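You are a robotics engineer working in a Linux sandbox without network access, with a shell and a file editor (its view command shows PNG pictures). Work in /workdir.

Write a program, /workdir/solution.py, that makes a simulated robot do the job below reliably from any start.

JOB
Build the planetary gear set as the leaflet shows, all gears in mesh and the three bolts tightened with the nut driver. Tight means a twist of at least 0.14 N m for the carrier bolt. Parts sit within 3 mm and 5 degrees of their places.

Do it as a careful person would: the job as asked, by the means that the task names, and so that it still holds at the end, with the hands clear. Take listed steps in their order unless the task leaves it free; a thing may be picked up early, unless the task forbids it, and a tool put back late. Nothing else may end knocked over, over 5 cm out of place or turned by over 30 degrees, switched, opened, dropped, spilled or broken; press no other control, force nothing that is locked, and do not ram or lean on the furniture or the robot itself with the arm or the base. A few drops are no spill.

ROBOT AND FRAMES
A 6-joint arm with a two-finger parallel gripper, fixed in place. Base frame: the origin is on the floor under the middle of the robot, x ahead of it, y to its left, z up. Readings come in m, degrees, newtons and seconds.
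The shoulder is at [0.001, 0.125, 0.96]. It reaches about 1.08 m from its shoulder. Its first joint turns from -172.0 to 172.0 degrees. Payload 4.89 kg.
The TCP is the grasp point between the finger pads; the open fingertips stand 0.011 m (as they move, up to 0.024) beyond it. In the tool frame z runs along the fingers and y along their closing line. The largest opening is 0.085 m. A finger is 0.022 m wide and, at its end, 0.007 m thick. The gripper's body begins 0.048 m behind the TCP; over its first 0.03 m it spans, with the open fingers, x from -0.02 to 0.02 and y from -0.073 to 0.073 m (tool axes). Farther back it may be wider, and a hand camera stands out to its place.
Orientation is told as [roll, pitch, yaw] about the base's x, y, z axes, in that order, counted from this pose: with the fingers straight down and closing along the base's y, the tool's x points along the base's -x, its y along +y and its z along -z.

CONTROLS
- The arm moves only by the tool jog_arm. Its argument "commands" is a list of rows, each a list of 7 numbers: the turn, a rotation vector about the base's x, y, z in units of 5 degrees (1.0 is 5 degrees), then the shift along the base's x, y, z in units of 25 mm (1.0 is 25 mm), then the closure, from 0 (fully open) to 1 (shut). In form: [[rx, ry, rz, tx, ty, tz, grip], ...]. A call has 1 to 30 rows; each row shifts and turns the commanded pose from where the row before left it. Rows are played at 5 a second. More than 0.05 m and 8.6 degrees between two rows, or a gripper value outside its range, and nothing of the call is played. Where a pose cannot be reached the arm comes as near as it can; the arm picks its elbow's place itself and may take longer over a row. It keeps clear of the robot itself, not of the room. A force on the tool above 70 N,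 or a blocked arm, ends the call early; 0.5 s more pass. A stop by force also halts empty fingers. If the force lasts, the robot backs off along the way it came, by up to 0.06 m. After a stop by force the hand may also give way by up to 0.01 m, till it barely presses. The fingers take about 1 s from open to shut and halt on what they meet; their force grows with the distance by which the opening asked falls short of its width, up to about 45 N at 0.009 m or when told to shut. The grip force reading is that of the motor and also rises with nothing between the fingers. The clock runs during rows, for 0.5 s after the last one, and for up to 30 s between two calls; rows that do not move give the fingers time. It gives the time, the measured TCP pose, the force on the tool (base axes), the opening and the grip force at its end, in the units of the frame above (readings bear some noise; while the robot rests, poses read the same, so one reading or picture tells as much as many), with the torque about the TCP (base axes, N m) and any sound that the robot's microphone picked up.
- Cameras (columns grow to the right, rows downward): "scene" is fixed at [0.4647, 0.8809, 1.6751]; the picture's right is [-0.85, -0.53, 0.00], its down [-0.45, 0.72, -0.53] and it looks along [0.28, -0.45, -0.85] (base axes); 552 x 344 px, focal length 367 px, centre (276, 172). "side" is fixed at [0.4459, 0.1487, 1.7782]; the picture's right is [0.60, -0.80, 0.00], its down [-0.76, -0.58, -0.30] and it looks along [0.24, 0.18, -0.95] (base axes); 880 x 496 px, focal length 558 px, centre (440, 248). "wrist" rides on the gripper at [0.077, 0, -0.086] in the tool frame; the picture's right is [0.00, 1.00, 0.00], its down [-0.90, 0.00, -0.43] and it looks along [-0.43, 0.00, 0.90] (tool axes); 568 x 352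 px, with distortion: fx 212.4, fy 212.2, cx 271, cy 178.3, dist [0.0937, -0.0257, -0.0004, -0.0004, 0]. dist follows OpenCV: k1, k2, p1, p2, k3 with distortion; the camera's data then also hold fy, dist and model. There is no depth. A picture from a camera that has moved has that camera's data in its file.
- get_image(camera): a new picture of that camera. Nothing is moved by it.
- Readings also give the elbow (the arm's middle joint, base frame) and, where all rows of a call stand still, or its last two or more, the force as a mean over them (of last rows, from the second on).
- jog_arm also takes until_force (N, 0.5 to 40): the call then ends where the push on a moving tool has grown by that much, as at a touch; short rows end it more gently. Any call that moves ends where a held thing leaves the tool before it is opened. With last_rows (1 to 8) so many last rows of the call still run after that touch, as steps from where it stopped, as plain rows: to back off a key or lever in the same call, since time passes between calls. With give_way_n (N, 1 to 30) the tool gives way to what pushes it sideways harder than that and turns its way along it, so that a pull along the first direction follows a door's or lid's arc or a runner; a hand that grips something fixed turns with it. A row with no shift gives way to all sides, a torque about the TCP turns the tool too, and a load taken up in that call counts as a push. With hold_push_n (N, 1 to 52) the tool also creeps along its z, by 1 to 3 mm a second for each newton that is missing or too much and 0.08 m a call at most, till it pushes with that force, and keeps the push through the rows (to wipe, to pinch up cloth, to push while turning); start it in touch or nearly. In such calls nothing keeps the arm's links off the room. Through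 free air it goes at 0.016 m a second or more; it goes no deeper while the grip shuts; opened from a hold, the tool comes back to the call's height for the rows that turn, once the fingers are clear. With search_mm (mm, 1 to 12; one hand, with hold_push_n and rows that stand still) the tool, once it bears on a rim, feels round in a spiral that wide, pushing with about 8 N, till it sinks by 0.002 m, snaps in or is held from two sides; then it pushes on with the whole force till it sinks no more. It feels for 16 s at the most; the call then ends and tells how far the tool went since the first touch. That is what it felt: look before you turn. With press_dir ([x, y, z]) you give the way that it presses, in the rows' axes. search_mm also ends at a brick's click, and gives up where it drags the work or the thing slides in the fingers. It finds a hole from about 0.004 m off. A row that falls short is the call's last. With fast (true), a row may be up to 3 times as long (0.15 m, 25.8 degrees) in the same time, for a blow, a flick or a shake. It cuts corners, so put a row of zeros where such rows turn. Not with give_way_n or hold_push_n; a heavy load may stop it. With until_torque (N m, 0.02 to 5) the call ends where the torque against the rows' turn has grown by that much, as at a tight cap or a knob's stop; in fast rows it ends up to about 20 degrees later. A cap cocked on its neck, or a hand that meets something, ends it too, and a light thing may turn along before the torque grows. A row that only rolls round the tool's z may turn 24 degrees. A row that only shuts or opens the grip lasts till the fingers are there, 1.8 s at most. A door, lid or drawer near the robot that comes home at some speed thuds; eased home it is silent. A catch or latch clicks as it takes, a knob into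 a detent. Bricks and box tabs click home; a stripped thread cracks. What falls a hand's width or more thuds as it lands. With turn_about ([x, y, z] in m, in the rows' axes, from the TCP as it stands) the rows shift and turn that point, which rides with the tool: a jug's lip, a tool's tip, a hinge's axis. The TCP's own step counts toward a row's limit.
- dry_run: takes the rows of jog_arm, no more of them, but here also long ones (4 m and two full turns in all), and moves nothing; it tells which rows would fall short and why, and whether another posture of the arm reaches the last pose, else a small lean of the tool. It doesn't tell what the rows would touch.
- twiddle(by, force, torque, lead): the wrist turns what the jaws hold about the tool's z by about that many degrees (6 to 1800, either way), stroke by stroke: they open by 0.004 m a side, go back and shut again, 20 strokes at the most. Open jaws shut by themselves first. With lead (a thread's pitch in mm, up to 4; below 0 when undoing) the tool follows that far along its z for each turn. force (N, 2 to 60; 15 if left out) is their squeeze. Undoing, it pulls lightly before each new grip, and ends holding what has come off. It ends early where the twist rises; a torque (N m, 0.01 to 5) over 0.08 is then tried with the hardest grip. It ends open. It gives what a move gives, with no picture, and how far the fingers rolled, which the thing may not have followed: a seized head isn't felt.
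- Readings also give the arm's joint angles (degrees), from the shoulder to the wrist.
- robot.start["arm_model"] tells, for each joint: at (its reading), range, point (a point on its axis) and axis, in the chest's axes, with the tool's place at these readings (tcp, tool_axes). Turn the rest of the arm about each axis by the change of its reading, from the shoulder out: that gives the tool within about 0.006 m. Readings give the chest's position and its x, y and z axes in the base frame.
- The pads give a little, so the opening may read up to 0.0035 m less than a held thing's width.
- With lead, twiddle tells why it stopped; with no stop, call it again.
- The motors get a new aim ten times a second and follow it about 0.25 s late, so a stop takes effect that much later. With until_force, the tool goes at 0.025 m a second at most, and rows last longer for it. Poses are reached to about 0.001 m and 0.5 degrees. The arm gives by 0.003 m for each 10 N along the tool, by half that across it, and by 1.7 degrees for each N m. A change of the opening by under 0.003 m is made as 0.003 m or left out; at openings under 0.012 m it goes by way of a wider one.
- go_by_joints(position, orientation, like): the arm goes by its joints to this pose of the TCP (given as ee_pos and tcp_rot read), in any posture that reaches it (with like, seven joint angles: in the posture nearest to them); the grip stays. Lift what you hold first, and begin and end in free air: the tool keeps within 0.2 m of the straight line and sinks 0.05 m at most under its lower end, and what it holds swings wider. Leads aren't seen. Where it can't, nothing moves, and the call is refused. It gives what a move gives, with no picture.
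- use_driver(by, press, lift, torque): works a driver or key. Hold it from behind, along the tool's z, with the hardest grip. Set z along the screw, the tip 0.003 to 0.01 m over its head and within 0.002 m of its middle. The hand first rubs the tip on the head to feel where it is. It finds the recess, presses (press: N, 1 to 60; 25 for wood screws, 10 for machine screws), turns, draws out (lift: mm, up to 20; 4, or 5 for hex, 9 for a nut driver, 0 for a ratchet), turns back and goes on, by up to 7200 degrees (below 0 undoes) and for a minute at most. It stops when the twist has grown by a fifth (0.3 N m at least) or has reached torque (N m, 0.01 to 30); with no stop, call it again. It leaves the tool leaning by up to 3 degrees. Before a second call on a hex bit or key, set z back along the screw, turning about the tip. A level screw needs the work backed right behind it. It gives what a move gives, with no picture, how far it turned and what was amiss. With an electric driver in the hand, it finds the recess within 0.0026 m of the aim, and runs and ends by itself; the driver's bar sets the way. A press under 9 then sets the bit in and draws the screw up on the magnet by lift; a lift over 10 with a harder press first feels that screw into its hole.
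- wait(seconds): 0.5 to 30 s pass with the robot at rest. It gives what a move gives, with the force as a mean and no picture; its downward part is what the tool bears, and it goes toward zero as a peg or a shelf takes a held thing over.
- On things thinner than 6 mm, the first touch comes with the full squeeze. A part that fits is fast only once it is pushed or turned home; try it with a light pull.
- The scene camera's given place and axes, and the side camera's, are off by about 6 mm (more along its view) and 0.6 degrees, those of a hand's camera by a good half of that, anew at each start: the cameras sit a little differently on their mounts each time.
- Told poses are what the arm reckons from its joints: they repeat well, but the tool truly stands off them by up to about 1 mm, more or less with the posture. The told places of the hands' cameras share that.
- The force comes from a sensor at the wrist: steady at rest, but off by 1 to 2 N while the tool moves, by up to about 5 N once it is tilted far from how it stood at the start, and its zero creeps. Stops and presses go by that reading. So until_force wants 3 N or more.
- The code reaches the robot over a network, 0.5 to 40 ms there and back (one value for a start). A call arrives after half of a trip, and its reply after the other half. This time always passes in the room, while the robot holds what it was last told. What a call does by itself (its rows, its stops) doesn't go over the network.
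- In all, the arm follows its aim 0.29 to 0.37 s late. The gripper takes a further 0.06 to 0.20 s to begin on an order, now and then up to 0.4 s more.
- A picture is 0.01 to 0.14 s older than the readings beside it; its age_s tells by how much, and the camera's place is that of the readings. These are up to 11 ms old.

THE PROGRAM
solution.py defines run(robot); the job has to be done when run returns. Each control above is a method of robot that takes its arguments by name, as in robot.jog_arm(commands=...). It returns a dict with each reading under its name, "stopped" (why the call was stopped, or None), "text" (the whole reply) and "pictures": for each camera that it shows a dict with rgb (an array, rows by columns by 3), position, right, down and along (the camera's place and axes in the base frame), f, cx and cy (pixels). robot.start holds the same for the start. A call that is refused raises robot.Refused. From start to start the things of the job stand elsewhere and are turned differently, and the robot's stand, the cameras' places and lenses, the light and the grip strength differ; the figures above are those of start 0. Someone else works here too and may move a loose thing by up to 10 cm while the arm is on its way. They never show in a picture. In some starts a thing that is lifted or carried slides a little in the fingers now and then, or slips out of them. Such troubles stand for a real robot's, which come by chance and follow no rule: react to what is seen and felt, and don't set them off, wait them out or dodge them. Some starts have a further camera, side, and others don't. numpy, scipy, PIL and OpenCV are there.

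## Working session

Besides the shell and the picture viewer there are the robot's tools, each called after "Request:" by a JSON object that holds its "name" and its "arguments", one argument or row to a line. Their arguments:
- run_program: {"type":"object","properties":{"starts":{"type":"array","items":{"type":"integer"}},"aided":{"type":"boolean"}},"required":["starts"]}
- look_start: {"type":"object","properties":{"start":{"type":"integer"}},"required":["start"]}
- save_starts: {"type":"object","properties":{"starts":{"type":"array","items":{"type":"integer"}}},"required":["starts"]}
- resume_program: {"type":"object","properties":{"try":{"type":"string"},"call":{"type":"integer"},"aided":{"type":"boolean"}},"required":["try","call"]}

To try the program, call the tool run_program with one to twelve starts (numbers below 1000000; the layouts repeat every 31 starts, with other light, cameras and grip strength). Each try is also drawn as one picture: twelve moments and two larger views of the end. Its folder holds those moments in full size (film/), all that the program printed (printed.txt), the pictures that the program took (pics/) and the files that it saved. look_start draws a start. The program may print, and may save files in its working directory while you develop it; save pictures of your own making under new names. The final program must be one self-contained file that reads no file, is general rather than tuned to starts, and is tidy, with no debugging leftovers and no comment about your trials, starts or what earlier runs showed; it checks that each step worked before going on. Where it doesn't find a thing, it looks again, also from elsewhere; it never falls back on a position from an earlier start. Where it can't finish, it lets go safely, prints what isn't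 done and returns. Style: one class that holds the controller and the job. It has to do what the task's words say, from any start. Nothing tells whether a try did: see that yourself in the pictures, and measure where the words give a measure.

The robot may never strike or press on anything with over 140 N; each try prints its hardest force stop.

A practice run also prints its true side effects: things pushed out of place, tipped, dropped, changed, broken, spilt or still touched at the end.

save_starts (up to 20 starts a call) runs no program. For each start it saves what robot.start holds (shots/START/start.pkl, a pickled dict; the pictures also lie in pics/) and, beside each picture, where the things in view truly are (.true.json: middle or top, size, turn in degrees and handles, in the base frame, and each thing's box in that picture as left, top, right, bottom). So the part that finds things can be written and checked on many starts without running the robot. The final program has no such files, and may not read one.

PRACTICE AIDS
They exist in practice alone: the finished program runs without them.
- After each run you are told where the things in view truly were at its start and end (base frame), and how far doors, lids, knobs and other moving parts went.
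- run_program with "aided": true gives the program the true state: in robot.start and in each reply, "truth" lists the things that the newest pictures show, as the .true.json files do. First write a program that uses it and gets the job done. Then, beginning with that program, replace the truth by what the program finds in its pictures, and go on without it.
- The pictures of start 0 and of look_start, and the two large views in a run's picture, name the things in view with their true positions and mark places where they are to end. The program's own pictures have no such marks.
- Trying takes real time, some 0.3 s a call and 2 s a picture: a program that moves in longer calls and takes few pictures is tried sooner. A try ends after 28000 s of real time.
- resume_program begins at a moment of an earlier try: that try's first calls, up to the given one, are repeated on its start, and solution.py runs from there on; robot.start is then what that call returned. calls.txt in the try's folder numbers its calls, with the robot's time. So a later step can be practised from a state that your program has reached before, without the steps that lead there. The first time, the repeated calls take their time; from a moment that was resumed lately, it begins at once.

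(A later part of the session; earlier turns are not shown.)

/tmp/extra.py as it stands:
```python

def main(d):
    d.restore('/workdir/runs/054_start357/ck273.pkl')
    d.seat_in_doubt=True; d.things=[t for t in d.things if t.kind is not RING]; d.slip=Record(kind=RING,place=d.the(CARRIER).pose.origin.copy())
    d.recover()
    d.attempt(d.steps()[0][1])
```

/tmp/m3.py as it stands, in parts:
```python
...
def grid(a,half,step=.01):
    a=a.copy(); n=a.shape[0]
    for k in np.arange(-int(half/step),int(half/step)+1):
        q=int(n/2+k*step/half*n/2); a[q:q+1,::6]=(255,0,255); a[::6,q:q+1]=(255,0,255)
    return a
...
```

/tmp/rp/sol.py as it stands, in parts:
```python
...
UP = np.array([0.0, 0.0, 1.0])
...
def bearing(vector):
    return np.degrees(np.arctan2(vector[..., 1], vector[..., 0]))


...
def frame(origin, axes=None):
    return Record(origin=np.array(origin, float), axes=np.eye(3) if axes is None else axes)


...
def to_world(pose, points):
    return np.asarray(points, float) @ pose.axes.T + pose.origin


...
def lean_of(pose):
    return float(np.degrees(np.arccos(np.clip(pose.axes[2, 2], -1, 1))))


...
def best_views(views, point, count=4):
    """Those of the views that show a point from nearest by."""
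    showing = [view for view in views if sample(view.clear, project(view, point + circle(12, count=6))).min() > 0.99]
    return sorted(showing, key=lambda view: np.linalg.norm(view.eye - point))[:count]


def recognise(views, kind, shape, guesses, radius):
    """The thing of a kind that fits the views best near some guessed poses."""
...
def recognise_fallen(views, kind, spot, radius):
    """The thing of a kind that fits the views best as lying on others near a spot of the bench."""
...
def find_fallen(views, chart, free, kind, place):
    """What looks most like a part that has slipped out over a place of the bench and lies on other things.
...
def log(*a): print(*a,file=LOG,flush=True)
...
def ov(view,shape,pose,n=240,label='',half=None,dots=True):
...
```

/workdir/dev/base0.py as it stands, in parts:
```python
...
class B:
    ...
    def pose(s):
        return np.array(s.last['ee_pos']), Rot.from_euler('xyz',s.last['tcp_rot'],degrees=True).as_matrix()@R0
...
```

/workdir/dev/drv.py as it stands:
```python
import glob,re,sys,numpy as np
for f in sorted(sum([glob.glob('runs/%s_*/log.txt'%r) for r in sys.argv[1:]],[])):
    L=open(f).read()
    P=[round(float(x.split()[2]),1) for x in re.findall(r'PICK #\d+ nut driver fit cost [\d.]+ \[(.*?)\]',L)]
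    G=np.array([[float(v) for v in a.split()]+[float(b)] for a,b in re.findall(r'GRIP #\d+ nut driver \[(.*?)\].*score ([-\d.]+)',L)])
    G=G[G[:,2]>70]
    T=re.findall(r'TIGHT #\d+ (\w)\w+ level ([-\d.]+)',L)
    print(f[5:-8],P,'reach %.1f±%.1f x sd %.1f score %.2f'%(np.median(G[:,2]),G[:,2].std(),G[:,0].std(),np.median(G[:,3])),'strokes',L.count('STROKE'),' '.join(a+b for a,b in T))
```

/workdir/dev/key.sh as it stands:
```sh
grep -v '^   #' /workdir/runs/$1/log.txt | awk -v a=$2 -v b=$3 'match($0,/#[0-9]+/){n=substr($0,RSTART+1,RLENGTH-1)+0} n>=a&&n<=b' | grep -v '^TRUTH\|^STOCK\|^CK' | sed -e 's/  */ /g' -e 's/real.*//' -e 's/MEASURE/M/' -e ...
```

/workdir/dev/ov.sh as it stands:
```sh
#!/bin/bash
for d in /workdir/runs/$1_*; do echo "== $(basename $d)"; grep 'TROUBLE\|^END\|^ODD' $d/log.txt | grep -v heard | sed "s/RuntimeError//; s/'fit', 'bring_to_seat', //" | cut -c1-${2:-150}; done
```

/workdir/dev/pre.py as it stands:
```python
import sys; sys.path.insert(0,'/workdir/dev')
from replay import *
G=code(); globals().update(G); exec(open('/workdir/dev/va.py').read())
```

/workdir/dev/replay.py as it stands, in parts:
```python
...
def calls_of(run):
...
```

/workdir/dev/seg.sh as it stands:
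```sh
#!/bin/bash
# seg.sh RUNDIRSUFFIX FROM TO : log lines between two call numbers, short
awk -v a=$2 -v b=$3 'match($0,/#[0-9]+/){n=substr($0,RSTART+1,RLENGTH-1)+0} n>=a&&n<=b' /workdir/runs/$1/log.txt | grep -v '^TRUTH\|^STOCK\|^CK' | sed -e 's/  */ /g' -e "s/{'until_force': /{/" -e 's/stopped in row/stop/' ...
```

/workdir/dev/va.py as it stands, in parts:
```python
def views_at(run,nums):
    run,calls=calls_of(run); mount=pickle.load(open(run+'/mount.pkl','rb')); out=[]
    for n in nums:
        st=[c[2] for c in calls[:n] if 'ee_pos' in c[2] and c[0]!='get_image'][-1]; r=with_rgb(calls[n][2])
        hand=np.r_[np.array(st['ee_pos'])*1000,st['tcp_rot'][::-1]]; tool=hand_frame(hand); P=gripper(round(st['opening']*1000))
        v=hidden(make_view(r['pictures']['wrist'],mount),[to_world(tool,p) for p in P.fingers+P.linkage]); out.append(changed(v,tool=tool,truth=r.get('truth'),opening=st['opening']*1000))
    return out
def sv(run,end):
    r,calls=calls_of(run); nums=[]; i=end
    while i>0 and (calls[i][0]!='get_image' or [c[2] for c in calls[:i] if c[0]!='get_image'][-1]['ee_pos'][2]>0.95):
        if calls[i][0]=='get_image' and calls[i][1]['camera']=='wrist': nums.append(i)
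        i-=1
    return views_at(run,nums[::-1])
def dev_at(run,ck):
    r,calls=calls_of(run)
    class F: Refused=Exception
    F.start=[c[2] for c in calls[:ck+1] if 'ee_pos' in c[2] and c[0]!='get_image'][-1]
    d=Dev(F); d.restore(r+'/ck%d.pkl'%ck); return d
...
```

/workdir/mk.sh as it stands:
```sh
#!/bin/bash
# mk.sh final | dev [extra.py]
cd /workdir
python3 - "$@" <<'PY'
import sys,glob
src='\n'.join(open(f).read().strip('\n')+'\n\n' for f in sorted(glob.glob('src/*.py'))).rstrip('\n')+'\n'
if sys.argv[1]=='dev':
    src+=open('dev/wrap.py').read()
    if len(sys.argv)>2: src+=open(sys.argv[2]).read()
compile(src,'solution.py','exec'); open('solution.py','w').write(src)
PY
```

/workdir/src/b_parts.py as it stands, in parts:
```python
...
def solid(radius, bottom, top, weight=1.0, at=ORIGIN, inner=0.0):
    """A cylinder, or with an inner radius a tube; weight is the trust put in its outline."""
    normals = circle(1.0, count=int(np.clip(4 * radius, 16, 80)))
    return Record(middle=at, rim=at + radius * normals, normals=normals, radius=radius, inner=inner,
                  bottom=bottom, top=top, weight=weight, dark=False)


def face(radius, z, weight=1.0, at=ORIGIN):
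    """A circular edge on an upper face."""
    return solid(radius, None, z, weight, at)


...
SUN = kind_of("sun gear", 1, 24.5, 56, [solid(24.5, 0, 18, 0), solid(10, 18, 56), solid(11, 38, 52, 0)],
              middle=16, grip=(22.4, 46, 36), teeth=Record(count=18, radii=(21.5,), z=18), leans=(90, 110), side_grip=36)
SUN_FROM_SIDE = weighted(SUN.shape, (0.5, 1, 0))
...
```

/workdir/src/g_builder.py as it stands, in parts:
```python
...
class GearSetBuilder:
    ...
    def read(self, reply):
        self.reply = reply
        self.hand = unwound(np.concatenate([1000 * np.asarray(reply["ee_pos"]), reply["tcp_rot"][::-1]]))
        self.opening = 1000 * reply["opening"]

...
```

```bash
cd /workdir; bash dev/ov.sh 058 | grep -v END | cut -c1-130 | uniq -f2; python3 dev/drv.py 058 | cut -c1-200; python3 dev/drv.py 054 | cut -c1-200; df -h /workdir | tail -1; cat dev/inject.py | head -70
```

```text
== 058_start365
TROUBLE #231 ('the planet gear slipped out of the fingers') in ['views_over', 'look_from', 'travel', 'follow', 'play']
TROUBLE #301 ('the fingers missed the sun gear') in ['take', 'pick', 'pick']
TROUBLE #732 ('the thrust bearing slipped out of the fingers') in ['views_over', 'look_from', 'travel', 'follow', 'play']
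== 058_start366
TROUBLE #422 ('the bolt is not where it was seen') in ['take', 'approach', 'measure', 'measure']
TROUBLE #596 ('the nut driver has shifted in the fingers') in ['tighten']
== 058_start368
TROUBLE #185 ('the needle bearing slipped out of the fingers') in ['views_over', 'look_from', 'travel', 'follow', 'play']
TROUBLE #544 ('the nut driver has shifted in the fingers') in ['tighten']
058_start365 [830.8] reach 90.4±0.7 x sd 0.6 score 0.21 strokes 23 F7.6 T0.7 T0.6 F7.2 T0.7
058_start366 [831.6] reach 90.1±0.3 x sd 0.6 score 0.27 strokes 22 T0.4 T0.3 F7.0 T0.3
058_start367 [830.8, 830.8] reach 91.9±0.3 x sd 0.8 score 0.12 strokes 24 F6.7 F7.1 F6.9 T0.3 T0.5 T0.3
058_start368 [830.4] reach 90.8±0.5 x sd 1.3 score 0.24 strokes 21 T0.4 T0.7 T0.3
058_start369 [830.6] reach 90.0±0.4 x sd 0.3 score 0.22 strokes 23 T0.5 F7.8 T0.0 F6.9 T0.3
058_start370 [831.5] reach 90.0±0.7 x sd 1.8 score 0.29 strokes 22 T4.3 T-0.2 T0.1
058_start371 [830.8] reach 90.1±0.6 x sd 1.4 score 0.29 strokes 24 T0.7 T0.3 T0.8
058_start372 [831.3, 831.3] reach 96.8±2.4 x sd 1.4 score 0.34 strokes 23 F7.7 F7.8 T1.2 T1.5 T0.8
054_start352 [830.9] reach 90.6±0.4 x sd 0.3 score 0.20 strokes 21 T0.1 T-0.1 T0.3
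054_start353 [831.5] reach 91.2±0.2 x sd 0.4 score 0.21 strokes 21 T0.3 T0.4 T0.6
054_start356 [831.0] reach 93.3±1.4 x sd 0.4 score 0.23 strokes 22 F7.3 T-0.5 T0.3 T2.0
/dev/vda        252G   13G   70G  15% /

import random
def main(d):
    global MAXT; MAXT=25
    rnd=random.Random(os.getcwd())
    todo=[(DRIVER,0)]+rnd.sample([(WASHER,rnd.randrange(4)),(NEEDLE,rnd.randrange(3)),(PLANET,rnd.randrange(3)),(SUN,0),(RING,0),(PLATE,0),(BOLT,rnd.randrange(6)),(THRUST,0)],3)
    log('INJECT PLAN',[(k.name,i) for k,i in todo]); count={}; pick=d.pick; real=d.robot._r; armed=[]
    class R:
        def __getattr__(s,n): return getattr(real,n)
        def jog_arm(s,commands,**k):
            if not armed or len(commands)<7: return real.jog_arm(commands=commands,**k)
            g=armed.pop(); n=rnd.randrange(0,min(9,len(commands)-4)); log('INJECT row',n,'of',len(commands))
            real.jog_arm(commands=commands[:n]+[r[:6]+[g] for r in commands[n:n+3]])
            real.jog_arm(commands=[[0]*6+[g]])
            return real.jog_arm(commands=[[0,0,0,0,0,1,g],[0]*6+[1.0],[0]*6+[1.0]])
    d.robot._r=R()
    def p(thing,g):
        pick(thing,g); k=d.held.kind; i=count.get(k.name,0); count[k.name]=i+1
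        if any(k is a and i==b for a,b in todo): armed.append(float(1-(d.held.width+16)/85))
    d.pick=p; d.build()Traceback (most recent call last):
  File "/workdir/dev/drv.py", line 6, in <module>
    G=G[G[:,2]>70]
        ~^^^^^
IndexError: too many indices for array: array is 1-dimensional, but 2 were indexed
```

```bash
cd /workdir && n=$(grep -m1 "TIGHT" runs/058_start370/log.txt | grep -o '#[0-9]*' | tr -d '#'); bash dev/key.sh 058_start370 $((n-45)) $((n+12)) 110 | grep -v "^M"; bash dev/seg.sh 058_start370 $((n-10)) $((n+1)) 200 | grep '^ #'
```

```text
GRIP #450 nut driver [-0.55 -0.46 90.67] change [-1.11 0. -0.18] [ 0. -0.79 0. ] score 0.39 
STROKE #453 False level 4.6 [623.96 265.01 862.92] 
GRIP #454 nut driver [-0.68 -0.47 90.67] change [-0.13 -0.01 -0. ] [ 0. -0.07 -0. ] score 0.28 
STROKE #457 False level 10.1 [623.96 265.01 862.92] 
GRIP #458 nut driver [-0.56 -0.47 90.19] change [ 0.12 0. -0.48] [-0. 0.08 0. ] score 0.26 
STROKE #461 False level 9.8 [623.96 265.01 862.44] 
GRIP #462 nut driver [ 0.23 -0.47 89.98] change [ 0.8 0. -0.21] [0. 0.57 0. ] score 0.33 
STROKE #465 False level 2.5 [623.96 265.01 862.23] 
GRIP #466 nut driver [-0.19 -0.47 90.35] change [-0.42 0. 0.37] [-0. -0.3 -0. ] score 0.36 
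STROKE #469 False level 8.0 [623.96 265.01 862.6 ] 
GRIP #470 nut driver [-0.12 -0.47 90.3 ] change [ 0.08 -0.01 -0.05] [-0. 0.08 0. ] score 0.32 
STROKE #473 False level 7.0 [623.96 265.01 862.55] 
GRIP #474 nut driver [ 4.79 -0.48 91.74] change [ 4.9 -0.01 1.44] [0. 3.5 0. ] score 0.44 
STROKE #477 False level 6.5 [623.96 265.01 863.99] 
GRIP #478 nut driver [ 1.42 -0.47 91.51] change [-3.37 0.01 -0.22] [-0. -2.31 -0. ] score 0.41 
STROKE #481 True level 4.8 [623.96 265.01 863.77] 
TIGHT #488 True level 4.3
GRIP #493 nut driver [-2.78 -0.47 90.16] change [-4.2 0.01 -1.35] [-0. -2.94 -0. ] score 0.28 
STROKE #496 False level 4.2 [582.98 205.32 862.42] 
GRIP #497 nut driver [ 2.88 -0.47 92.22] change [ 5.66 -0.01 2.05] [0. 4.06 0. ] score 0.37 
STROKE #500 False level 8.0 [582.98 205.32 864.47] 
 #479 2 [623.6 264.9 880.7] [-125.1 0. 0.2] F [0.6, -0.4, -0.5] M [0.05, 0.08, -0.01] op 29.6 30.9 
 #480 17 [624. 264.7 881.4] [174.7 -0.1 0.2] F [0.4, -0.6, -0.4] M [0.1, 0.05, 0.0] op 29.6 31.1 
 #481 30 {'hold_push_n': 12.0, 'until_torque': 0.1} [624.5 265.1 868.6] [137.8 -0.2 0. ] F [0.3, -0.3, 0.7] M [0.07, 0.04, 0.0] op 29.6 30.9 stop 6: the torque grew by the amount asked 
 #482 3 {6} [624.4 265.1 867.8] [138.4 -0.1 0. ] F [0.7, -0.6, 0.2] M [0.08, 0.07, 0.03] op 29.6 31.2 stop 3: FORCE 
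 #483 3 [624.4 265.1 867.7] [135.4 -0.1 0.1] F [0.4, -0.3, 0.5] M [0.0, 0.07, 0.12] op 29.6 30.6 
 #484 3 [624.3 265.1 867.7] [132.5 0. 0.1] F [0.5, -0.3, 0.8] M [0.03, 0.07, 0.18] op 29.6 30.5 
 #485 3 [624.2 265.2 867.7] [129.2 0.1 0.1] F [0.6, 0.1, 0.7] M [-0.02, 0.08, 0.17] op 29.6 30.7 
 #486 3 [624.3 265. 867.7] [126.4 -0.1 0.1] F [0.8, -1.1, 0.4] M [-0.03, 0.03, 0.22] op 29.6 30.6 
 #487 3 [624.2 265.1 867.7] [123.3 0. 0.1] F [0.3, 0.2, 0.5] M [-0.03, 0.04, 0.25] op 29.6 31.1 
 #488 2 [624.2 265.1 868.1] [126. 0. 0.2] F [0.6, -0.3, -0.4] M [0.04, 0.08, -0.01] op 29.6 31.0 
 #489 3 [624. 265.2 892.8] [126.4 0. 0.2] F [0.4, -0.3, -0.6] M [0.05, 0.05, 0.0] op 29.6 30.8 
```

```bash
cd /workdir && grep -h "TROUBLE.*slipped out" runs/0{23,25,26,29,30,31,51,53,54,58}*/log.txt | sed -e "s/.*('the //" -e 's/ slipped.*//' | sort | uniq -c | tr '\n' ';'; sed -i 's/todo=\[(DRIVER,0)\]+rnd.sample(\[.*\],3)/todo=rnd.sample([(WASHER,rnd.randrange(4)),(NEEDLE,rnd.randrange(3)),(PLANET,rnd.randrange(3)),(SUN,0),(RING,0),(PLATE,0),(BOLT,rnd.randrange(3)),(BOLT,3+rnd.randrange(4)),(THRUST,0),(DRIVER,0)],5)/' dev/inject.py; ./mk.sh dev dev/inject.py; rm -rf runs/05{1,3}*/pics
```

```text
      9 bolt;      2 carrier plate;      3 needle bearing;      5 nut driver;     12 planet gear;     15 ring gear;      2 sun gear;      2 thrust bearing;
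```

Request:
{"name": "run_program", "arguments": {
  "starts": [404,407,411,415,419,423,427,431],
  "aided": true
}}

```text
start 404: the program ran to its end; ended at 2043 s after 1028 calls; force stops 0; side effects: none; picture: runs/059_start404/film.png
truly, at the start (base frame, m): planet carrier middle [0.68, 0.369, 0.757], turned -82.0 degrees; bronze thrust washer middle [0.668, 0.652, 0.759], turned -90.0 degrees; bronze thrust washer middle [0.668, 0.604, 0.759], turned -90.0 degrees; bronze thrust washer middle [0.668, 0.556, 0.759], turned -90.0 degrees; bronze thrust washer middle [0.668, 0.508, 0.759], turned -90.0 degrees; needle bearing middle [0.859, 0.46, 0.749], turned 10.0 degrees; planet gear middle [0.538, 0.217, 0.749], turned 134.0 degrees; needle bearing middle [0.881, 0.603, 0.749], turned 169.0 degrees; planet gear middle [0.551, 0.125, 0.749], turned -77.0 degrees; needle bearing middle [0.622, 0.252, 0.749], turned 137.0 degrees; planet gear middle [0.638, 0.198, 0.749], turned 170.0 degrees; sun gear middle [0.54, 0.553, 0.768], turned 19.0 degrees; ring gear middle [0.751, 0.162, 0.756], turned -89.0 degrees; carrier plate middle [0.783, 0.597, 0.75], turned 15.0 degrees; thrust bearing middle [0.801, -0.017, 0.745], turned -142.0 degrees; carrier bolt middle [0.557, 0.417, 0.747], turned 88.0 degrees
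truly, at the end (base frame, m): planet carrier middle [0.68, 0.369, 0.757], turned -82.0 degrees; bronze thrust washer middle [0.686, 0.328, 0.751], turned -110.0 degrees; bronze thrust washer middle [0.642, 0.384, 0.751], turned -133.0 degrees; bronze thrust washer middle [0.713, 0.394, 0.751], turned -82.0 degrees; bronze thrust washer middle [0.68, 0.369, 0.751], turned -133.0 degrees; needle bearing middle [0.642, 0.384, 0.761], turned -8.0 degrees; planet gear middle [0.642, 0.384, 0.761], turned -152.0 degrees; needle bearing middle [0.686, 0.328, 0.761], turned 167.0 degrees; planet gear middle [0.713, 0.394, 0.761], turned -57.0 degrees; needle bearing middle [0.712, 0.394, 0.761], turned 81.0 degrees; planet gear middle [0.686, 0.328, 0.761], turned 135.0 degrees; sun gear middle [0.681, 0.369, 0.78], turned -2.0 degrees; ring gear middle [0.681, 0.368, 0.766], turned -21.0 degrees; carrier plate middle [0.681, 0.369, 0.781], turned 38.0 degrees; thrust bearing middle [0.681, 0.369, 0.796], turned -120.0 degrees; carrier bolt middle [0.719, 0.353, 0.773], turned -122.0 degrees
The gear set is built and its bolts are tight.

start 407: the program ran to its end; ended at 2145 s after 1084 calls; force stops 0; side effects: none; picture: runs/059_start407/film.png
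truly, at the start (base frame, m): planet carrier middle [0.693, 0.433, 0.757], turned -86.0 degrees; bronze thrust washer middle [0.621, 0.706, 0.759], turned -93.0 degrees; bronze thrust washer middle [0.618, 0.658, 0.759], turned -93.0 degrees; bronze thrust washer middle [0.616, 0.61, 0.759], turned -93.0 degrees; bronze thrust washer middle [0.613, 0.562, 0.759], turned -93.0 degrees; needle bearing middle [0.58, 0.657, 0.758], turned -104.0 degrees; planet gear middle [0.652, -0.076, 0.749], turned 46.0 degrees; needle bearing middle [0.51, 0.63, 0.749], turned -94.0 degrees; planet gear middle [0.629, 0.209, 0.749], turned -39.0 degrees; needle bearing middle [0.61, 0.826, 0.749], turned 1.0 degrees; planet gear middle [0.549, 0.123, 0.749], turned -137.0 degrees; sun gear middle [0.506, 0.384, 0.768], turned 81.0 degrees; ring gear middle [0.745, 0.216, 0.756], turned -178.0 degrees; carrier plate middle [0.751, 0.766, 0.75], turned 72.0 degrees; thrust bearing middle [0.561, 0.285, 0.745], turned -3.0 degrees; carrier bolt middle [0.82, 0.49, 0.747], turned 168.0 degrees
truly, at the end (base frame, m): planet carrier middle [0.693, 0.433, 0.757], turned -86.0 degrees; bronze thrust washer middle [0.656, 0.451, 0.751], turned 173.0 degrees; bronze thrust washer middle [0.727, 0.455, 0.751], turned -91.0 degrees; bronze thrust washer middle [0.696, 0.391, 0.751], turned -143.0 degrees; bronze thrust washer middle [0.693, 0.432, 0.751], turned -82.0 degrees; needle bearing middle [0.656, 0.451, 0.761], turned -81.0 degrees; planet gear middle [0.656, 0.45, 0.761], turned 84.0 degrees; needle bearing middle [0.727, 0.455, 0.761], turned 31.0 degrees; planet gear middle [0.696, 0.392, 0.761], turned 33.0 degrees; needle bearing middle [0.696, 0.392, 0.761], turned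 -8.0 degrees; planet gear middle [0.728, 0.455, 0.761], turned -63.0 degrees; sun gear middle [0.694, 0.432, 0.78], turned 74.0 degrees; ring gear middle [0.693, 0.432, 0.766], turned -139.0 degrees; carrier plate middle [0.694, 0.432, 0.781], turned 154.0 degrees; thrust bearing middle [0.694, 0.432, 0.796], turned 25.0 degrees; carrier bolt middle [0.731, 0.414, 0.773], turned 94.0 degrees
The gear set is built and its bolts are tight.

start 411: the program ran to its end; ended at 2747 s after 1292 calls; force stops 0; side effects: none; picture: runs/059_start411/film.png
truly, at the start (base frame, m): planet carrier middle [0.751, 0.272, 0.757], turned -116.0 degrees; bronze thrust washer middle [0.621, 0.574, 0.759], turned -104.0 degrees; bronze thrust washer middle [0.609, 0.528, 0.759], turned -104.0 degrees; bronze thrust washer middle [0.597, 0.481, 0.759], turned -104.0 degrees; bronze thrust washer middle [0.585, 0.435, 0.759], turned -104.0 degrees; needle bearing middle [0.476, 0.594, 0.749], turned 169.0 degrees; planet gear middle [0.493, 0.067, 0.749], turned -158.0 degrees; needle bearing middle [0.572, 0.262, 0.749], turned -132.0 degrees; planet gear middle [0.576, 0.203, 0.749], turned 72.0 degrees; needle bearing middle [0.469, 0.36, 0.749], turned 0.0 degrees; planet gear middle [0.725, -0.148, 0.749], turned 155.0 degrees; sun gear middle [0.7, 0.517, 0.768], turned 94.0 degrees; ring gear middle [0.629, 0.045, 0.756], turned 84.0 degrees; carrier plate middle [0.749, 0.682, 0.75], turned 132.0 degrees; thrust bearing middle [0.555, -0.115, 0.745], turned 17.0 degrees; carrier bolt middle [0.54, 0.311, 0.747], turned 61.0 degrees
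truly, at the end (base frame, m): planet carrier middle [0.75, 0.272, 0.757], turned -116.0 degrees; bronze thrust washer middle [0.727, 0.306, 0.751], turned 156.0 degrees; bronze thrust washer middle [0.733, 0.236, 0.751], turned 166.0 degrees; bronze thrust washer middle [0.791, 0.275, 0.751], turned -107.0 degrees; bronze thrust washer middle [0.75, 0.273, 0.751], turned -107.0 degrees; needle bearing middle [0.55, 0.516, 0.778], turned 160.0 degrees; planet gear middle [0.493, 0.067, 0.749], turned -158.0 degrees; needle bearing middle [0.727, 0.306, 0.761], turned -147.0 degrees; planet gear middle [0.576, 0.203, 0.749], turned 72.0 degrees; needle bearing middle [0.791, 0.275, 0.761], turned -10.0 degrees; planet gear middle [0.725, -0.148, 0.749], turned 155.0 degrees; sun gear middle [0.7, 0.517, 0.768], turned 94.0 degrees; ring gear middle [0.629, 0.045, 0.756], turned 84.0 degrees; carrier plate middle [0.749, 0.682, 0.75], turned 132.0 degrees; thrust bearing middle [0.555, -0.115, 0.745], turned 17.0 degrees; carrier bolt middle [0.54, 0.311, 0.747], turned 61.0 degrees
Stopped because the needle bearing is not where it was seen. Not done: fit a needle bearing; fit a planet gear; fit a planet gear; fit a planet gear; fit a sun gear; fit a ring gear; fit a carrier plate; fit a bolt; fit a bolt; fit a bolt; tighten a bolt; tighten a bolt; tighten a bolt; put the nut driver back; fit a thrust bearing.

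start 415: the program ran to its end; ended at 2053 s after 1060 calls; force stops 0; side effects: none; picture: runs/059_start415/film.png
truly, at the start (base frame, m): planet carrier middle [0.608, 0.335, 0.757], turned -178.0 degrees; bronze thrust washer middle [0.649, 0.607, 0.759], turned -124.0 degrees; bronze thrust washer middle [0.622, 0.568, 0.759], turned -124.0 degrees; bronze thrust washer middle [0.595, 0.528, 0.759], turned -124.0 degrees; bronze thrust washer middle [0.568, 0.488, 0.759], turned -124.0 degrees; needle bearing middle [0.747, 0.56, 0.749], turned -50.0 degrees; planet gear middle [0.542, -0.029, 0.749], turned -162.0 degrees; needle bearing middle [0.473, 0.376, 0.749], turned 76.0 degrees; planet gear middle [0.469, 0.143, 0.749], turned -174.0 degrees; needle bearing middle [0.699, 0.767, 0.749], turned 51.0 degrees; planet gear middle [0.493, 0.257, 0.749], turned 1.0 degrees; sun gear middle [0.775, 0.373, 0.768], turned -107.0 degrees; ring gear middle [0.619, 0.117, 0.756], turned -108.0 degrees; carrier plate middle [0.797, 0.665, 0.75], turned 32.0 degrees; thrust bearing middle [0.594, -0.092, 0.745], turned 180.0 degrees; carrier bolt middle [0.714, 0.354, 0.747], turned -27.0 degrees
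truly, at the end (base frame, m): planet carrier middle [0.609, 0.335, 0.757], turned -178.0 degrees; bronze thrust washer middle [0.63, 0.3, 0.751], turned 159.0 degrees; bronze thrust washer middle [0.567, 0.334, 0.751], turned -146.0 degrees; bronze thrust washer middle [0.628, 0.371, 0.751], turned -111.0 degrees; bronze thrust washer middle [0.609, 0.335, 0.751], turned 175.0 degrees; needle bearing middle [0.568, 0.334, 0.761], turned -58.0 degrees; planet gear middle [0.568, 0.334, 0.761], turned -154.0 degrees; needle bearing middle [0.628, 0.371, 0.761], turned -98.0 degrees; planet gear middle [0.628, 0.371, 0.761], turned 110.0 degrees; needle bearing middle [0.63, 0.299, 0.761], turned 32.0 degrees; planet gear middle [0.631, 0.299, 0.761], turned -82.0 degrees; sun gear middle [0.609, 0.335, 0.78], turned -99.0 degrees; ring gear middle [0.609, 0.334, 0.766], turned -81.0 degrees; carrier plate middle [0.609, 0.335, 0.781], turned 62.0 degrees; thrust bearing middle [0.609, 0.335, 0.796], turned -138.0 degrees; carrier bolt middle [0.589, 0.298, 0.773], turned -131.0 degrees
The gear set is built and its bolts are tight.

start 419: the program ran to its end; ended at 2133 s after 1068 calls; force stops 0; side effects: none; picture: runs/059_start419/film.png
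truly, at the start (base frame, m): planet carrier middle [0.671, 0.39, 0.757], turned -129.0 degrees; bronze thrust washer middle [0.573, 0.721, 0.759], turned -100.0 degrees; bronze thrust washer middle [0.565, 0.674, 0.759], turned -100.0 degrees; bronze thrust washer middle [0.556, 0.626, 0.759], turned -100.0 degrees; bronze thrust washer middle [0.548, 0.579, 0.759], turned -100.0 degrees; needle bearing middle [0.432, 0.57, 0.749], turned 168.0 degrees; planet gear middle [0.499, 0.292, 0.749], turned -89.0 degrees; needle bearing middle [0.479, 0.416, 0.749], turned 99.0 degrees; planet gear middle [0.427, 0.2, 0.749], turned 166.0 degrees; needle bearing middle [0.54, 0.476, 0.749], turned 77.0 degrees; planet gear middle [0.448, 0.098, 0.749], turned 26.0 degrees; sun gear middle [0.774, 0.568, 0.768], turned 111.0 degrees; ring gear middle [0.727, 0.177, 0.756], turned 9.0 degrees; carrier plate middle [0.713, 0.688, 0.75], turned -8.0 degrees; thrust bearing middle [0.549, 0.155, 0.745], turned 38.0 degrees; carrier bolt middle [0.47, 0.503, 0.746], turned -130.0 degrees
truly, at the end (base frame, m): planet carrier middle [0.67, 0.39, 0.757], turned -129.0 degrees; bronze thrust washer middle [0.711, 0.384, 0.751], turned -140.0 degrees; bronze thrust washer middle [0.645, 0.358, 0.751], turned -121.0 degrees; bronze thrust washer middle [0.655, 0.429, 0.751], turned 173.0 degrees; bronze thrust washer middle [0.67, 0.39, 0.751], turned 162.0 degrees; needle bearing middle [0.711, 0.384, 0.761], turned 175.0 degrees; planet gear middle [0.711, 0.384, 0.761], turned -128.0 degrees; needle bearing middle [0.655, 0.429, 0.761], turned 74.0 degrees; planet gear middle [0.655, 0.429, 0.761], turned -178.0 degrees; needle bearing middle [0.644, 0.358, 0.761],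 turned 60.0 degrees; planet gear middle [0.645, 0.359, 0.761], turned 63.0 degrees; sun gear middle [0.67, 0.39, 0.78], turned 112.0 degrees; ring gear middle [0.67, 0.391, 0.766], turned 89.0 degrees; carrier plate middle [0.67, 0.39, 0.781], turned -9.0 degrees; thrust bearing middle [0.549, 0.155, 0.745], turned 38.0 degrees; carrier bolt middle [0.511, 0.571, 0.756], turned 168.0 degrees
Stopped because there is no bolt in sight that the fingers can take. Not done: fit a bolt; tighten a bolt; tighten a bolt; tighten a bolt; put the nut driver back; fit a thrust bearing.

start 423: the program ran to its end; ended at 2017 s after 865 calls; force stops 0; side effects: none; picture: runs/059_start423/film.png
truly, at the start (base frame, m): planet carrier middle [0.799, 0.274, 0.757], turned -14.0 degrees; bronze thrust washer middle [0.662, 0.57, 0.759], turned -95.0 degrees; bronze thrust washer middle [0.658, 0.522, 0.759], turned -95.0 degrees; bronze thrust washer middle [0.654, 0.474, 0.759], turned -95.0 degrees; bronze thrust washer middle [0.65, 0.426, 0.759], turned -95.0 degrees; needle bearing middle [0.914, 0.47, 0.749], turned 125.0 degrees; planet gear middle [0.745, -0.07, 0.749], turned 169.0 degrees; needle bearing middle [0.521, 0.314, 0.749], turned 6.0 degrees; planet gear middle [0.59, 0.022, 0.749], turned 12.0 degrees; needle bearing middle [0.876, 0.623, 0.749], turned 72.0 degrees; planet gear middle [0.624, 0.24, 0.749], turned -139.0 degrees; sun gear middle [0.521, 0.574, 0.768], turned 176.0 degrees; ring gear middle [0.834, 0.082, 0.756], turned -76.0 degrees; carrier plate middle [0.795, 0.462, 0.75], turned 65.0 degrees; thrust bearing middle [0.657, -0.103, 0.745], turned -156.0 degrees; carrier bolt middle [0.795, 0.637, 0.747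], turned 34.0 degrees
truly, at the end (base frame, m): planet carrier middle [0.799, 0.274, 0.757], turned -14.0 degrees; bronze thrust washer middle [0.839, 0.265, 0.751], turned -153.0 degrees; bronze thrust washer middle [0.77, 0.244, 0.751], turned -126.0 degrees; bronze thrust washer middle [0.787, 0.314, 0.751], turned -67.0 degrees; bronze thrust washer middle [0.799, 0.274, 0.751], turned -132.0 degrees; needle bearing middle [0.77, 0.244, 0.761], turned -101.0 degrees; planet gear middle [0.839, 0.265, 0.761], turned -133.0 degrees; needle bearing middle [0.787, 0.314, 0.761], turned -13.0 degrees; planet gear middle [0.787, 0.314, 0.761], turned 58.0 degrees; needle bearing middle [0.839, 0.265, 0.761], turned 56.0 degrees; planet gear middle [0.77, 0.245, 0.761], turned 178.0 degrees; sun gear middle [0.558, 0.539, 0.773], turned -177.0 degrees; ring gear middle [0.834, 0.082, 0.756], turned -76.0 degrees; carrier plate middle [0.795, 0.462, 0.75], turned 65.0 degrees; thrust bearing middle [0.657, -0.103, 0.745], turned -156.0 degrees; carrier bolt middle [0.795, 0.637, 0.747], turned 34.0 degrees
Stopped because the sun gear is not where it was seen. Not done: fit a sun gear; fit a ring gear; fit a carrier plate; fit a bolt; fit a bolt; fit a bolt; tighten a bolt; tighten a bolt; tighten a bolt; put the nut driver back; fit a thrust bearing.

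start 427: the program ran to its end; ended at 1978 s after 989 calls; force stops 0; side effects: none; picture: runs/059_start427/film.png
truly, at the start (base frame, m): planet carrier middle [0.634, 0.395, 0.757], turned 180.0 degrees; bronze thrust washer middle [0.624, 0.701, 0.759], turned -93.0 degrees; bronze thrust washer middle [0.622, 0.653, 0.759], turned -93.0 degrees; bronze thrust washer middle [0.62, 0.605, 0.759], turned -93.0 degrees; bronze thrust washer middle [0.618, 0.557, 0.759], turned -93.0 degrees; needle bearing middle [0.47, 0.598, 0.749], turned -178.0 degrees; planet gear middle [0.619, 0.046, 0.749], turned -38.0 degrees; needle bearing middle [0.489, 0.486, 0.749], turned -65.0 degrees; planet gear middle [0.494, 0.209, 0.749], turned 60.0 degrees; needle bearing middle [0.786, 0.476, 0.749], turned -128.0 degrees; planet gear middle [0.516, 0.306, 0.749], turned -114.0 degrees; sun gear middle [0.762, 0.558, 0.768], turned 124.0 degrees; ring gear middle [0.736, 0.204, 0.756], turned -144.0 degrees; carrier plate middle [0.759, 0.677, 0.75], turned -97.0 degrees; thrust bearing middle [0.522, -0.008, 0.745], turned -91.0 degrees; carrier bolt middle [0.484, 0.417, 0.747], turned 87.0 degrees
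truly, at the end (base frame, m): planet carrier middle [0.635, 0.396, 0.757], turned 180.0 degrees; bronze thrust washer middle [0.656, 0.36, 0.751], turned -96.0 degrees; bronze thrust washer middle [0.594, 0.396, 0.751], turned -160.0 degrees; bronze thrust washer middle [0.655, 0.431, 0.751], turned -103.0 degrees; bronze thrust washer middle [0.635, 0.396, 0.751], turned -115.0 degrees; needle bearing middle [0.594, 0.396, 0.761], turned 153.0 degrees; planet gear middle [0.656, 0.36, 0.761], turned 14.0 degrees; needle bearing middle [0.655, 0.431, 0.761], turned -77.0 degrees; planet gear middle [0.655, 0.431, 0.761], turned 35.0 degrees; needle bearing middle [0.656, 0.36, 0.761], turned -134.0 degrees; planet gear middle [0.594, 0.395, 0.761], turned -82.0 degrees; sun gear middle [0.635, 0.395, 0.78], turned 120.0 degrees; ring gear middle [0.636, 0.395, 0.766], turned -105.0 degrees; carrier plate middle [0.635, 0.396, 0.781], turned -60.0 degrees; thrust bearing middle [0.634, 0.395, 0.796], turned -57.0 degrees; carrier bolt middle [0.614, 0.432, 0.773], turned 55.0 degrees
The gear set is built and its bolts are tight.

start 431: the program ran to its end; ended at 2202 s after 1132 calls; force stops 0; side effects: none; picture: runs/059_start431/film.png
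truly, at the start (base frame, m): planet carrier middle [0.642, 0.323, 0.757], turned -99.0 degrees; bronze thrust washer middle [0.618, 0.652, 0.759], turned -90.0 degrees; bronze thrust washer middle [0.618, 0.604, 0.759], turned -90.0 degrees; bronze thrust washer middle [0.618, 0.556, 0.759], turned -90.0 degrees; bronze thrust washer middle [0.618, 0.508, 0.759], turned -90.0 degrees; needle bearing middle [0.752, 0.73, 0.749], turned 20.0 degrees; planet gear middle [0.546, 0.163, 0.749], turned 139.0 degrees; needle bearing middle [0.5, 0.512, 0.749], turned 165.0 degrees; planet gear middle [0.511, 0.39, 0.749], turned 45.0 degrees; needle bearing middle [0.562, 0.764, 0.749], turned 61.0 degrees; planet gear middle [0.584, 0.055, 0.749], turned 28.0 degrees; sun gear middle [0.481, 0.606, 0.768], turned -170.0 degrees; ring gear middle [0.738, 0.137, 0.756], turned 78.0 degrees; carrier plate middle [0.749, 0.529, 0.75], turned -21.0 degrees; thrust bearing middle [0.543, -0.02, 0.745], turned 69.0 degrees; carrier bolt middle [0.523, 0.623, 0.753], turned 169.0 degrees
truly, at the end (base frame, m): planet carrier middle [0.643, 0.323, 0.757], turned -100.0 degrees; bronze thrust washer middle [0.611, 0.349, 0.751], turned -100.0 degrees; bronze thrust washer middle [0.635, 0.282, 0.751], turned -125.0 degrees; bronze thrust washer middle [0.681, 0.337, 0.751], turned -94.0 degrees; bronze thrust washer middle [0.642, 0.323, 0.751], turned -151.0 degrees; needle bearing middle [0.635, 0.282, 0.761], turned 46.0 degrees; planet gear middle [0.682, 0.337, 0.761], turned 138.0 degrees; needle bearing middle [0.682, 0.337, 0.761], turned -177.0 degrees; planet gear middle [0.636, 0.282, 0.761], turned 18.0 degrees; needle bearing middle [0.611, 0.35, 0.761],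 turned 50.0 degrees; planet gear middle [0.611, 0.35, 0.761], turned 43.0 degrees; sun gear middle [0.643, 0.323, 0.78], turned -180.0 degrees; ring gear middle [0.643, 0.322, 0.766], turned 94.0 degrees; carrier plate middle [0.643, 0.323, 0.781], turned 19.0 degrees; thrust bearing middle [0.643, 0.322, 0.796], turned 110.0 degrees; carrier bolt middle [0.65, 0.364, 0.773], turned -150.0 degrees
The gear set is built and its bolts are tight.
```

```bash
cd /workdir; for s in 411 419 423; do echo == $s; grep "TROUBLE" runs/059_start$s/log.txt | sed -e 's/RuntimeError//' -e 's/ in \[.*//' -e 's/TROUBLE//' | uniq -f1 | tr '\n' ' ' | cut -c1-700; echo; grep "^CK" runs/059_start$s/log.txt | tail -1; done; grep STOCK runs/059_start411/log.txt | tail -9 | head -3 | grep -o "STOCK #[0-9]*\|needle[^;]*" | tr '\n' ';'; echo; grep STOCK runs/059_start419/log.txt | tail -9 | head -2 | grep -o "STOCK #[0-9]*\|bolt[^;]*" | tr '\n' ';'; echo; grep STOCK runs/059_start423/log.txt | tail -9 | head -3 | grep -o "STOCK #[0-9]*\|sun[^;]*" | tr '\n' ';'
cat > /tmp/t.py <<'E'
exec(open('/workdir/dev/pre.py').read())
ims=[]
for run,p in (('059_start411',[550,516,778]),('059_start419',[511,571,756]),('059_start423',[558,539,773])):
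    r,calls=calls_of(run); p=np.array(p,float)
    L=[(np.linalg.norm(np.array(c[2]['pictures']['wrist']['position'])*1000-p),i) for i,c in enumerate(calls) if i>len(calls)-150 and c[0]=='get_image' and 'wrist' in c[2]['pictures']]
    V=best_views(views_at(run,[i for _,i in sorted(L)[:12]]),p,8)
    ims+=[ov(v,[solid(30,-10,10)],frame(p),n=300,dots=False) for v in (V[0],V[-1])]
grid(ims[::2]+ims[1::2],3)
E
python3 /tmp/t.py
```

```text
== 411
 #95 ('the bronze washer slipped out of the fingers')  #157 ('there is no bronze washer in sight that the fingers can take')  #388 ('the fingers missed the bronze washer')  #466 ('the bronze washer slipped out of the fingers')  #661 ('the needle bearing slipped out of the fingers')  #730 ('the fingers missed the needle bearing')  #793 ('there is no needle bearing in sight that the fingers can take')  #862 ('the needle bearing is not where it was seen')  #932 ('the bolt is not where it was seen')  #1003 ('the needle bearing is not where it was seen')  #1210 ('the bolt is not where it was seen')  #1285 ('the needle bearing is not where it was seen') 

CK 649
== 419
 #203 ('the planet gear slipped out of the fingers')  #429 ('the ring gear slipped out of the fingers')  #659 ('the bolt slipped out of the fingers')  #701 ('there is no bolt in sight that the fingers can take')  #746 ('the bolt is not where it was seen')  #788 ('there is no bolt in sight that the fingers can take')  #959 ('the bolt is not where it was seen')  #1016 ('the needle bearing is not where it was seen')  #1059 ('there is no bolt in sight that the fingers can take') 

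CK 625
== 423
 #114 ('the bronze washer slipped out of the fingers')  #208 ('the needle bearing is not where it was seen')  #254 ('the needle bearing slipped out of the fingers')  #430 ('the sun gear slipped out of the fingers')  #473 ('the sun gear is not where it was seen') 

CK 418
STOCK #695;needle bearing 0.25 [531 418 757] L96;needle bearing 0.25 [609 603 749] L114;needle bearing 0.25 [1109  103  748] L99;STOCK #767;needle bearing 0.23 [533 428 756] L0;needle bearing 0.28 [1108  108  748] L98;needle bearing 0.27 [1109 -305  747] L93;STOCK #831;needle bearing 0.27 [629 530 754] L95;needle bearing 0.26 [608 602 752] L108;needle bearing 0.30 [908 137 747] L90;
STOCK #695;bolt 0.33 [511 572 755] L91;STOCK #735;bolt 0.36 [512 572 755] L93;bolt 0.25 [475 627 754] L75;bolt 0.23 [466 572 754] L76;
STOCK #462;sun gear 0.49 [551 539 759] L0;STOCK #510;sun gear 0.48 [552 539 760] L0;STOCK #557;sun gear 0.41 [552 539 760] L0;
```

View /tmp/o.png

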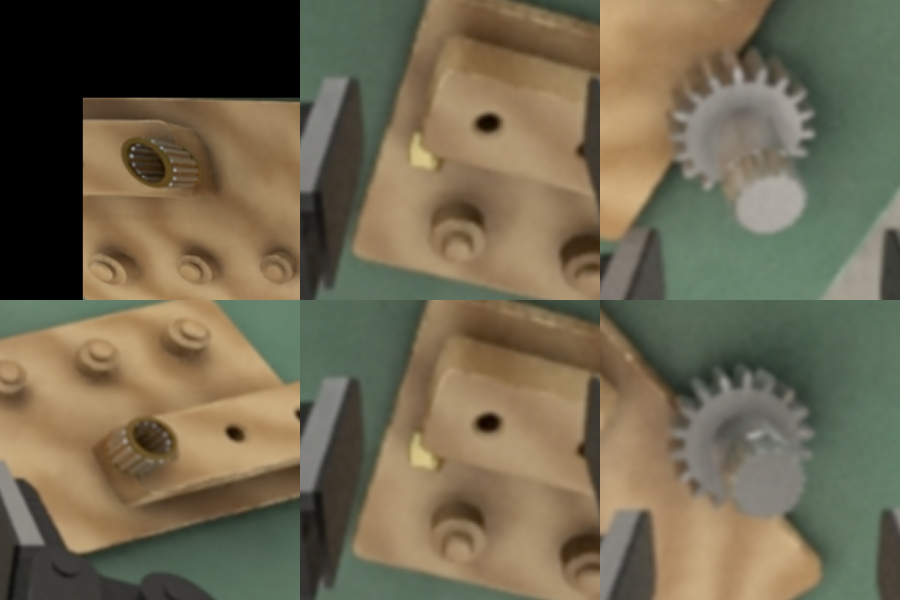

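```bash
cd /workdir && grep -A1 "TROUBLE #473" runs/059_start423/log.txt | grep -o "('sun[^)]*)"; cat > /tmp/t.py <<'E'
exec(open('/workdir/dev/pre.py').read())
run='059_start423'; r,calls=calls_of(run)
d=dev_at(run,418); d.things=[t for t in d.things if t.kind is not SUN]
def pr(l,f): print(l,'%.2f'%f.score,to_world(f.pose,28*UP).round(1),'lean %.0f dir %.0f'%(lean_of(f.pose),bearing(f.pose.axes[:,2])))
for end in (462,510):
    V=sv(run,end); pr('far',find_fallen(V,*d.free_bench,SUN,np.array([*np.array(calls[430][2]['ee_pos'][:2])*1000,d.bench])))
nums=[i for i in range(468,474) if calls[i][0]=='get_image']; print(nums)
V=views_at(run,nums[-2:])
pr('up',recognise(V,SUN,SUN.shape,[frame([551,539,743])],8))
for rad in (10,20): f=recognise_fallen(V,SUN,np.array([551,539,d.bench]),rad); pr(rad,f)
g=recognise_fallen(V,SUN,np.array([562,539,d.bench]),10); pr('c',g)
grid([ov(v,h.shape,h.pose,n=260) for h in (f,g) for v in V],4)
E
python3 /tmp/t.py
```

```text
('sun gear', [558, 539, 773], 15)
far 0.47 [558.8 538.4 772.9] lean 16 dir 173
far 0.53 [559.  538.6 773.3] lean 16 dir 173
[468, 471, 473]
up 0.42 [551.2 539.3 771. ] lean 0 dir 0
10 0.30 [556.9 542.4 772.1] lean 13 dir -151
20 0.28 [557.6 542.2 771.9] lean 14 dir -156
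c 0.26 [552.2 538.5 772.1] lean 3 dir 117
```

View /tmp/o.png

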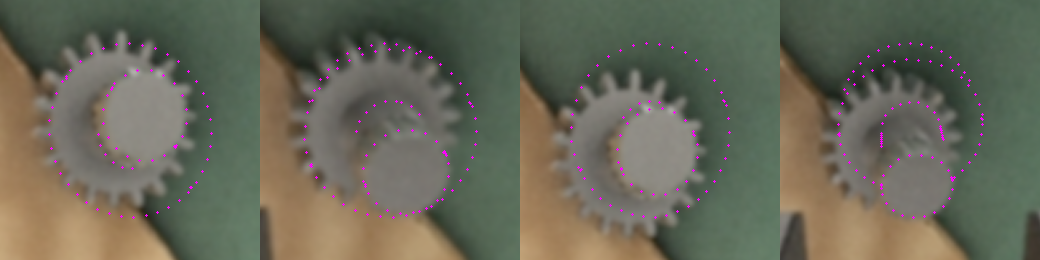

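```bash
cd /workdir && cat > /tmp/t.py <<'E'
exec(open('/workdir/dev/pre.py').read())
import re
run='059_start423'; r,calls=calls_of(run)
T=[int(x) for x in re.findall(r'TROUBLE #(\d+).*sun gear is not',open(r+'/log.txt').read())][:4]
def pr(f): return '%.2f %s L%.0f d%.0f'%(f.score,to_world(f.pose,28*UP).round().astype(int)-[558,539,773],lean_of(f.pose),bearing(f.pose.axes[:,2]))
S={'old':SUN_FROM_SIDE,'root':SUN.shape+[face(19.5,18,0.5)],'root1':SUN.shape+[face(19.8,18,1)],'r23':[solid(23,0,18,0.5)]+SUN.shape[1:],'shaft':SUN.shape}
for e in T:
    nums=[i for i in range(e-7,e+1) if calls[i][0]=='get_image' and np.hypot(*(np.array(calls[i-1][2].get('ee_pos',[0,0])[:2])*1000-[552,539]))<90]
    V=views_at(run,nums); u=recognise(V,SUN,SUN.shape,[frame([551,539,743])],8); s='up '+pr(u)
    for n,sh in S.items():
        G['SUN_FROM_SIDE']=sh; s+=' | %s %s'%(n,pr(recognise_fallen(V,SUN,np.array([551,539,740.]),10)))
    print(len(nums),s)
E
python3 /tmp/t.py
```

```text
2 up 0.42 [-7  0 -2] L0 d0 | old 0.28 [-1  3 -1] L14 d-153 | root 0.40 [-10 -20  29] L109 d75 | root1 0.40 [-10 -20  29] L109 d75 | r23 0.27 [-1  2 -1] L14 d-160 | shaft 0.50 [-1  4 -1] L13 d-149
3 up 0.37 [-6  1 -3] L0 d0 | old 0.35 [0 0 0] L14 d178 | root 0.35 [  3 -17  25] L106 d119 | root1 0.35 [  4 -17  25] L106 d119 | r23 0.34 [-1 -2  1] L13 d157 | shaft 0.45 [ 0 -1  0] L15 d169
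3 up 0.31 [-6  1 -1] L0 d0 | old 0.34 [ 1 -1  0] L16 d171 | root 0.26 [  0 -18  22] L100 d107 | root1 0.34 [  4 -17  25] L106 d120 | r23 0.30 [-1 -2  0] L15 d158 | shaft 0.48 [ 1 -1  0] L17 d169
3 up 0.37 [-6  0  0] L0 d0 | old 0.40 [ 0 -1  0] L16 d174 | root 0.36 [0 2 0] L14 d-157 | root1 0.26 [-21 -14  24] L101 d45 | r23 0.36 [-1 -3  1] L14 d157 | shaft 0.52 [-2  1  0] L10 d-168
```

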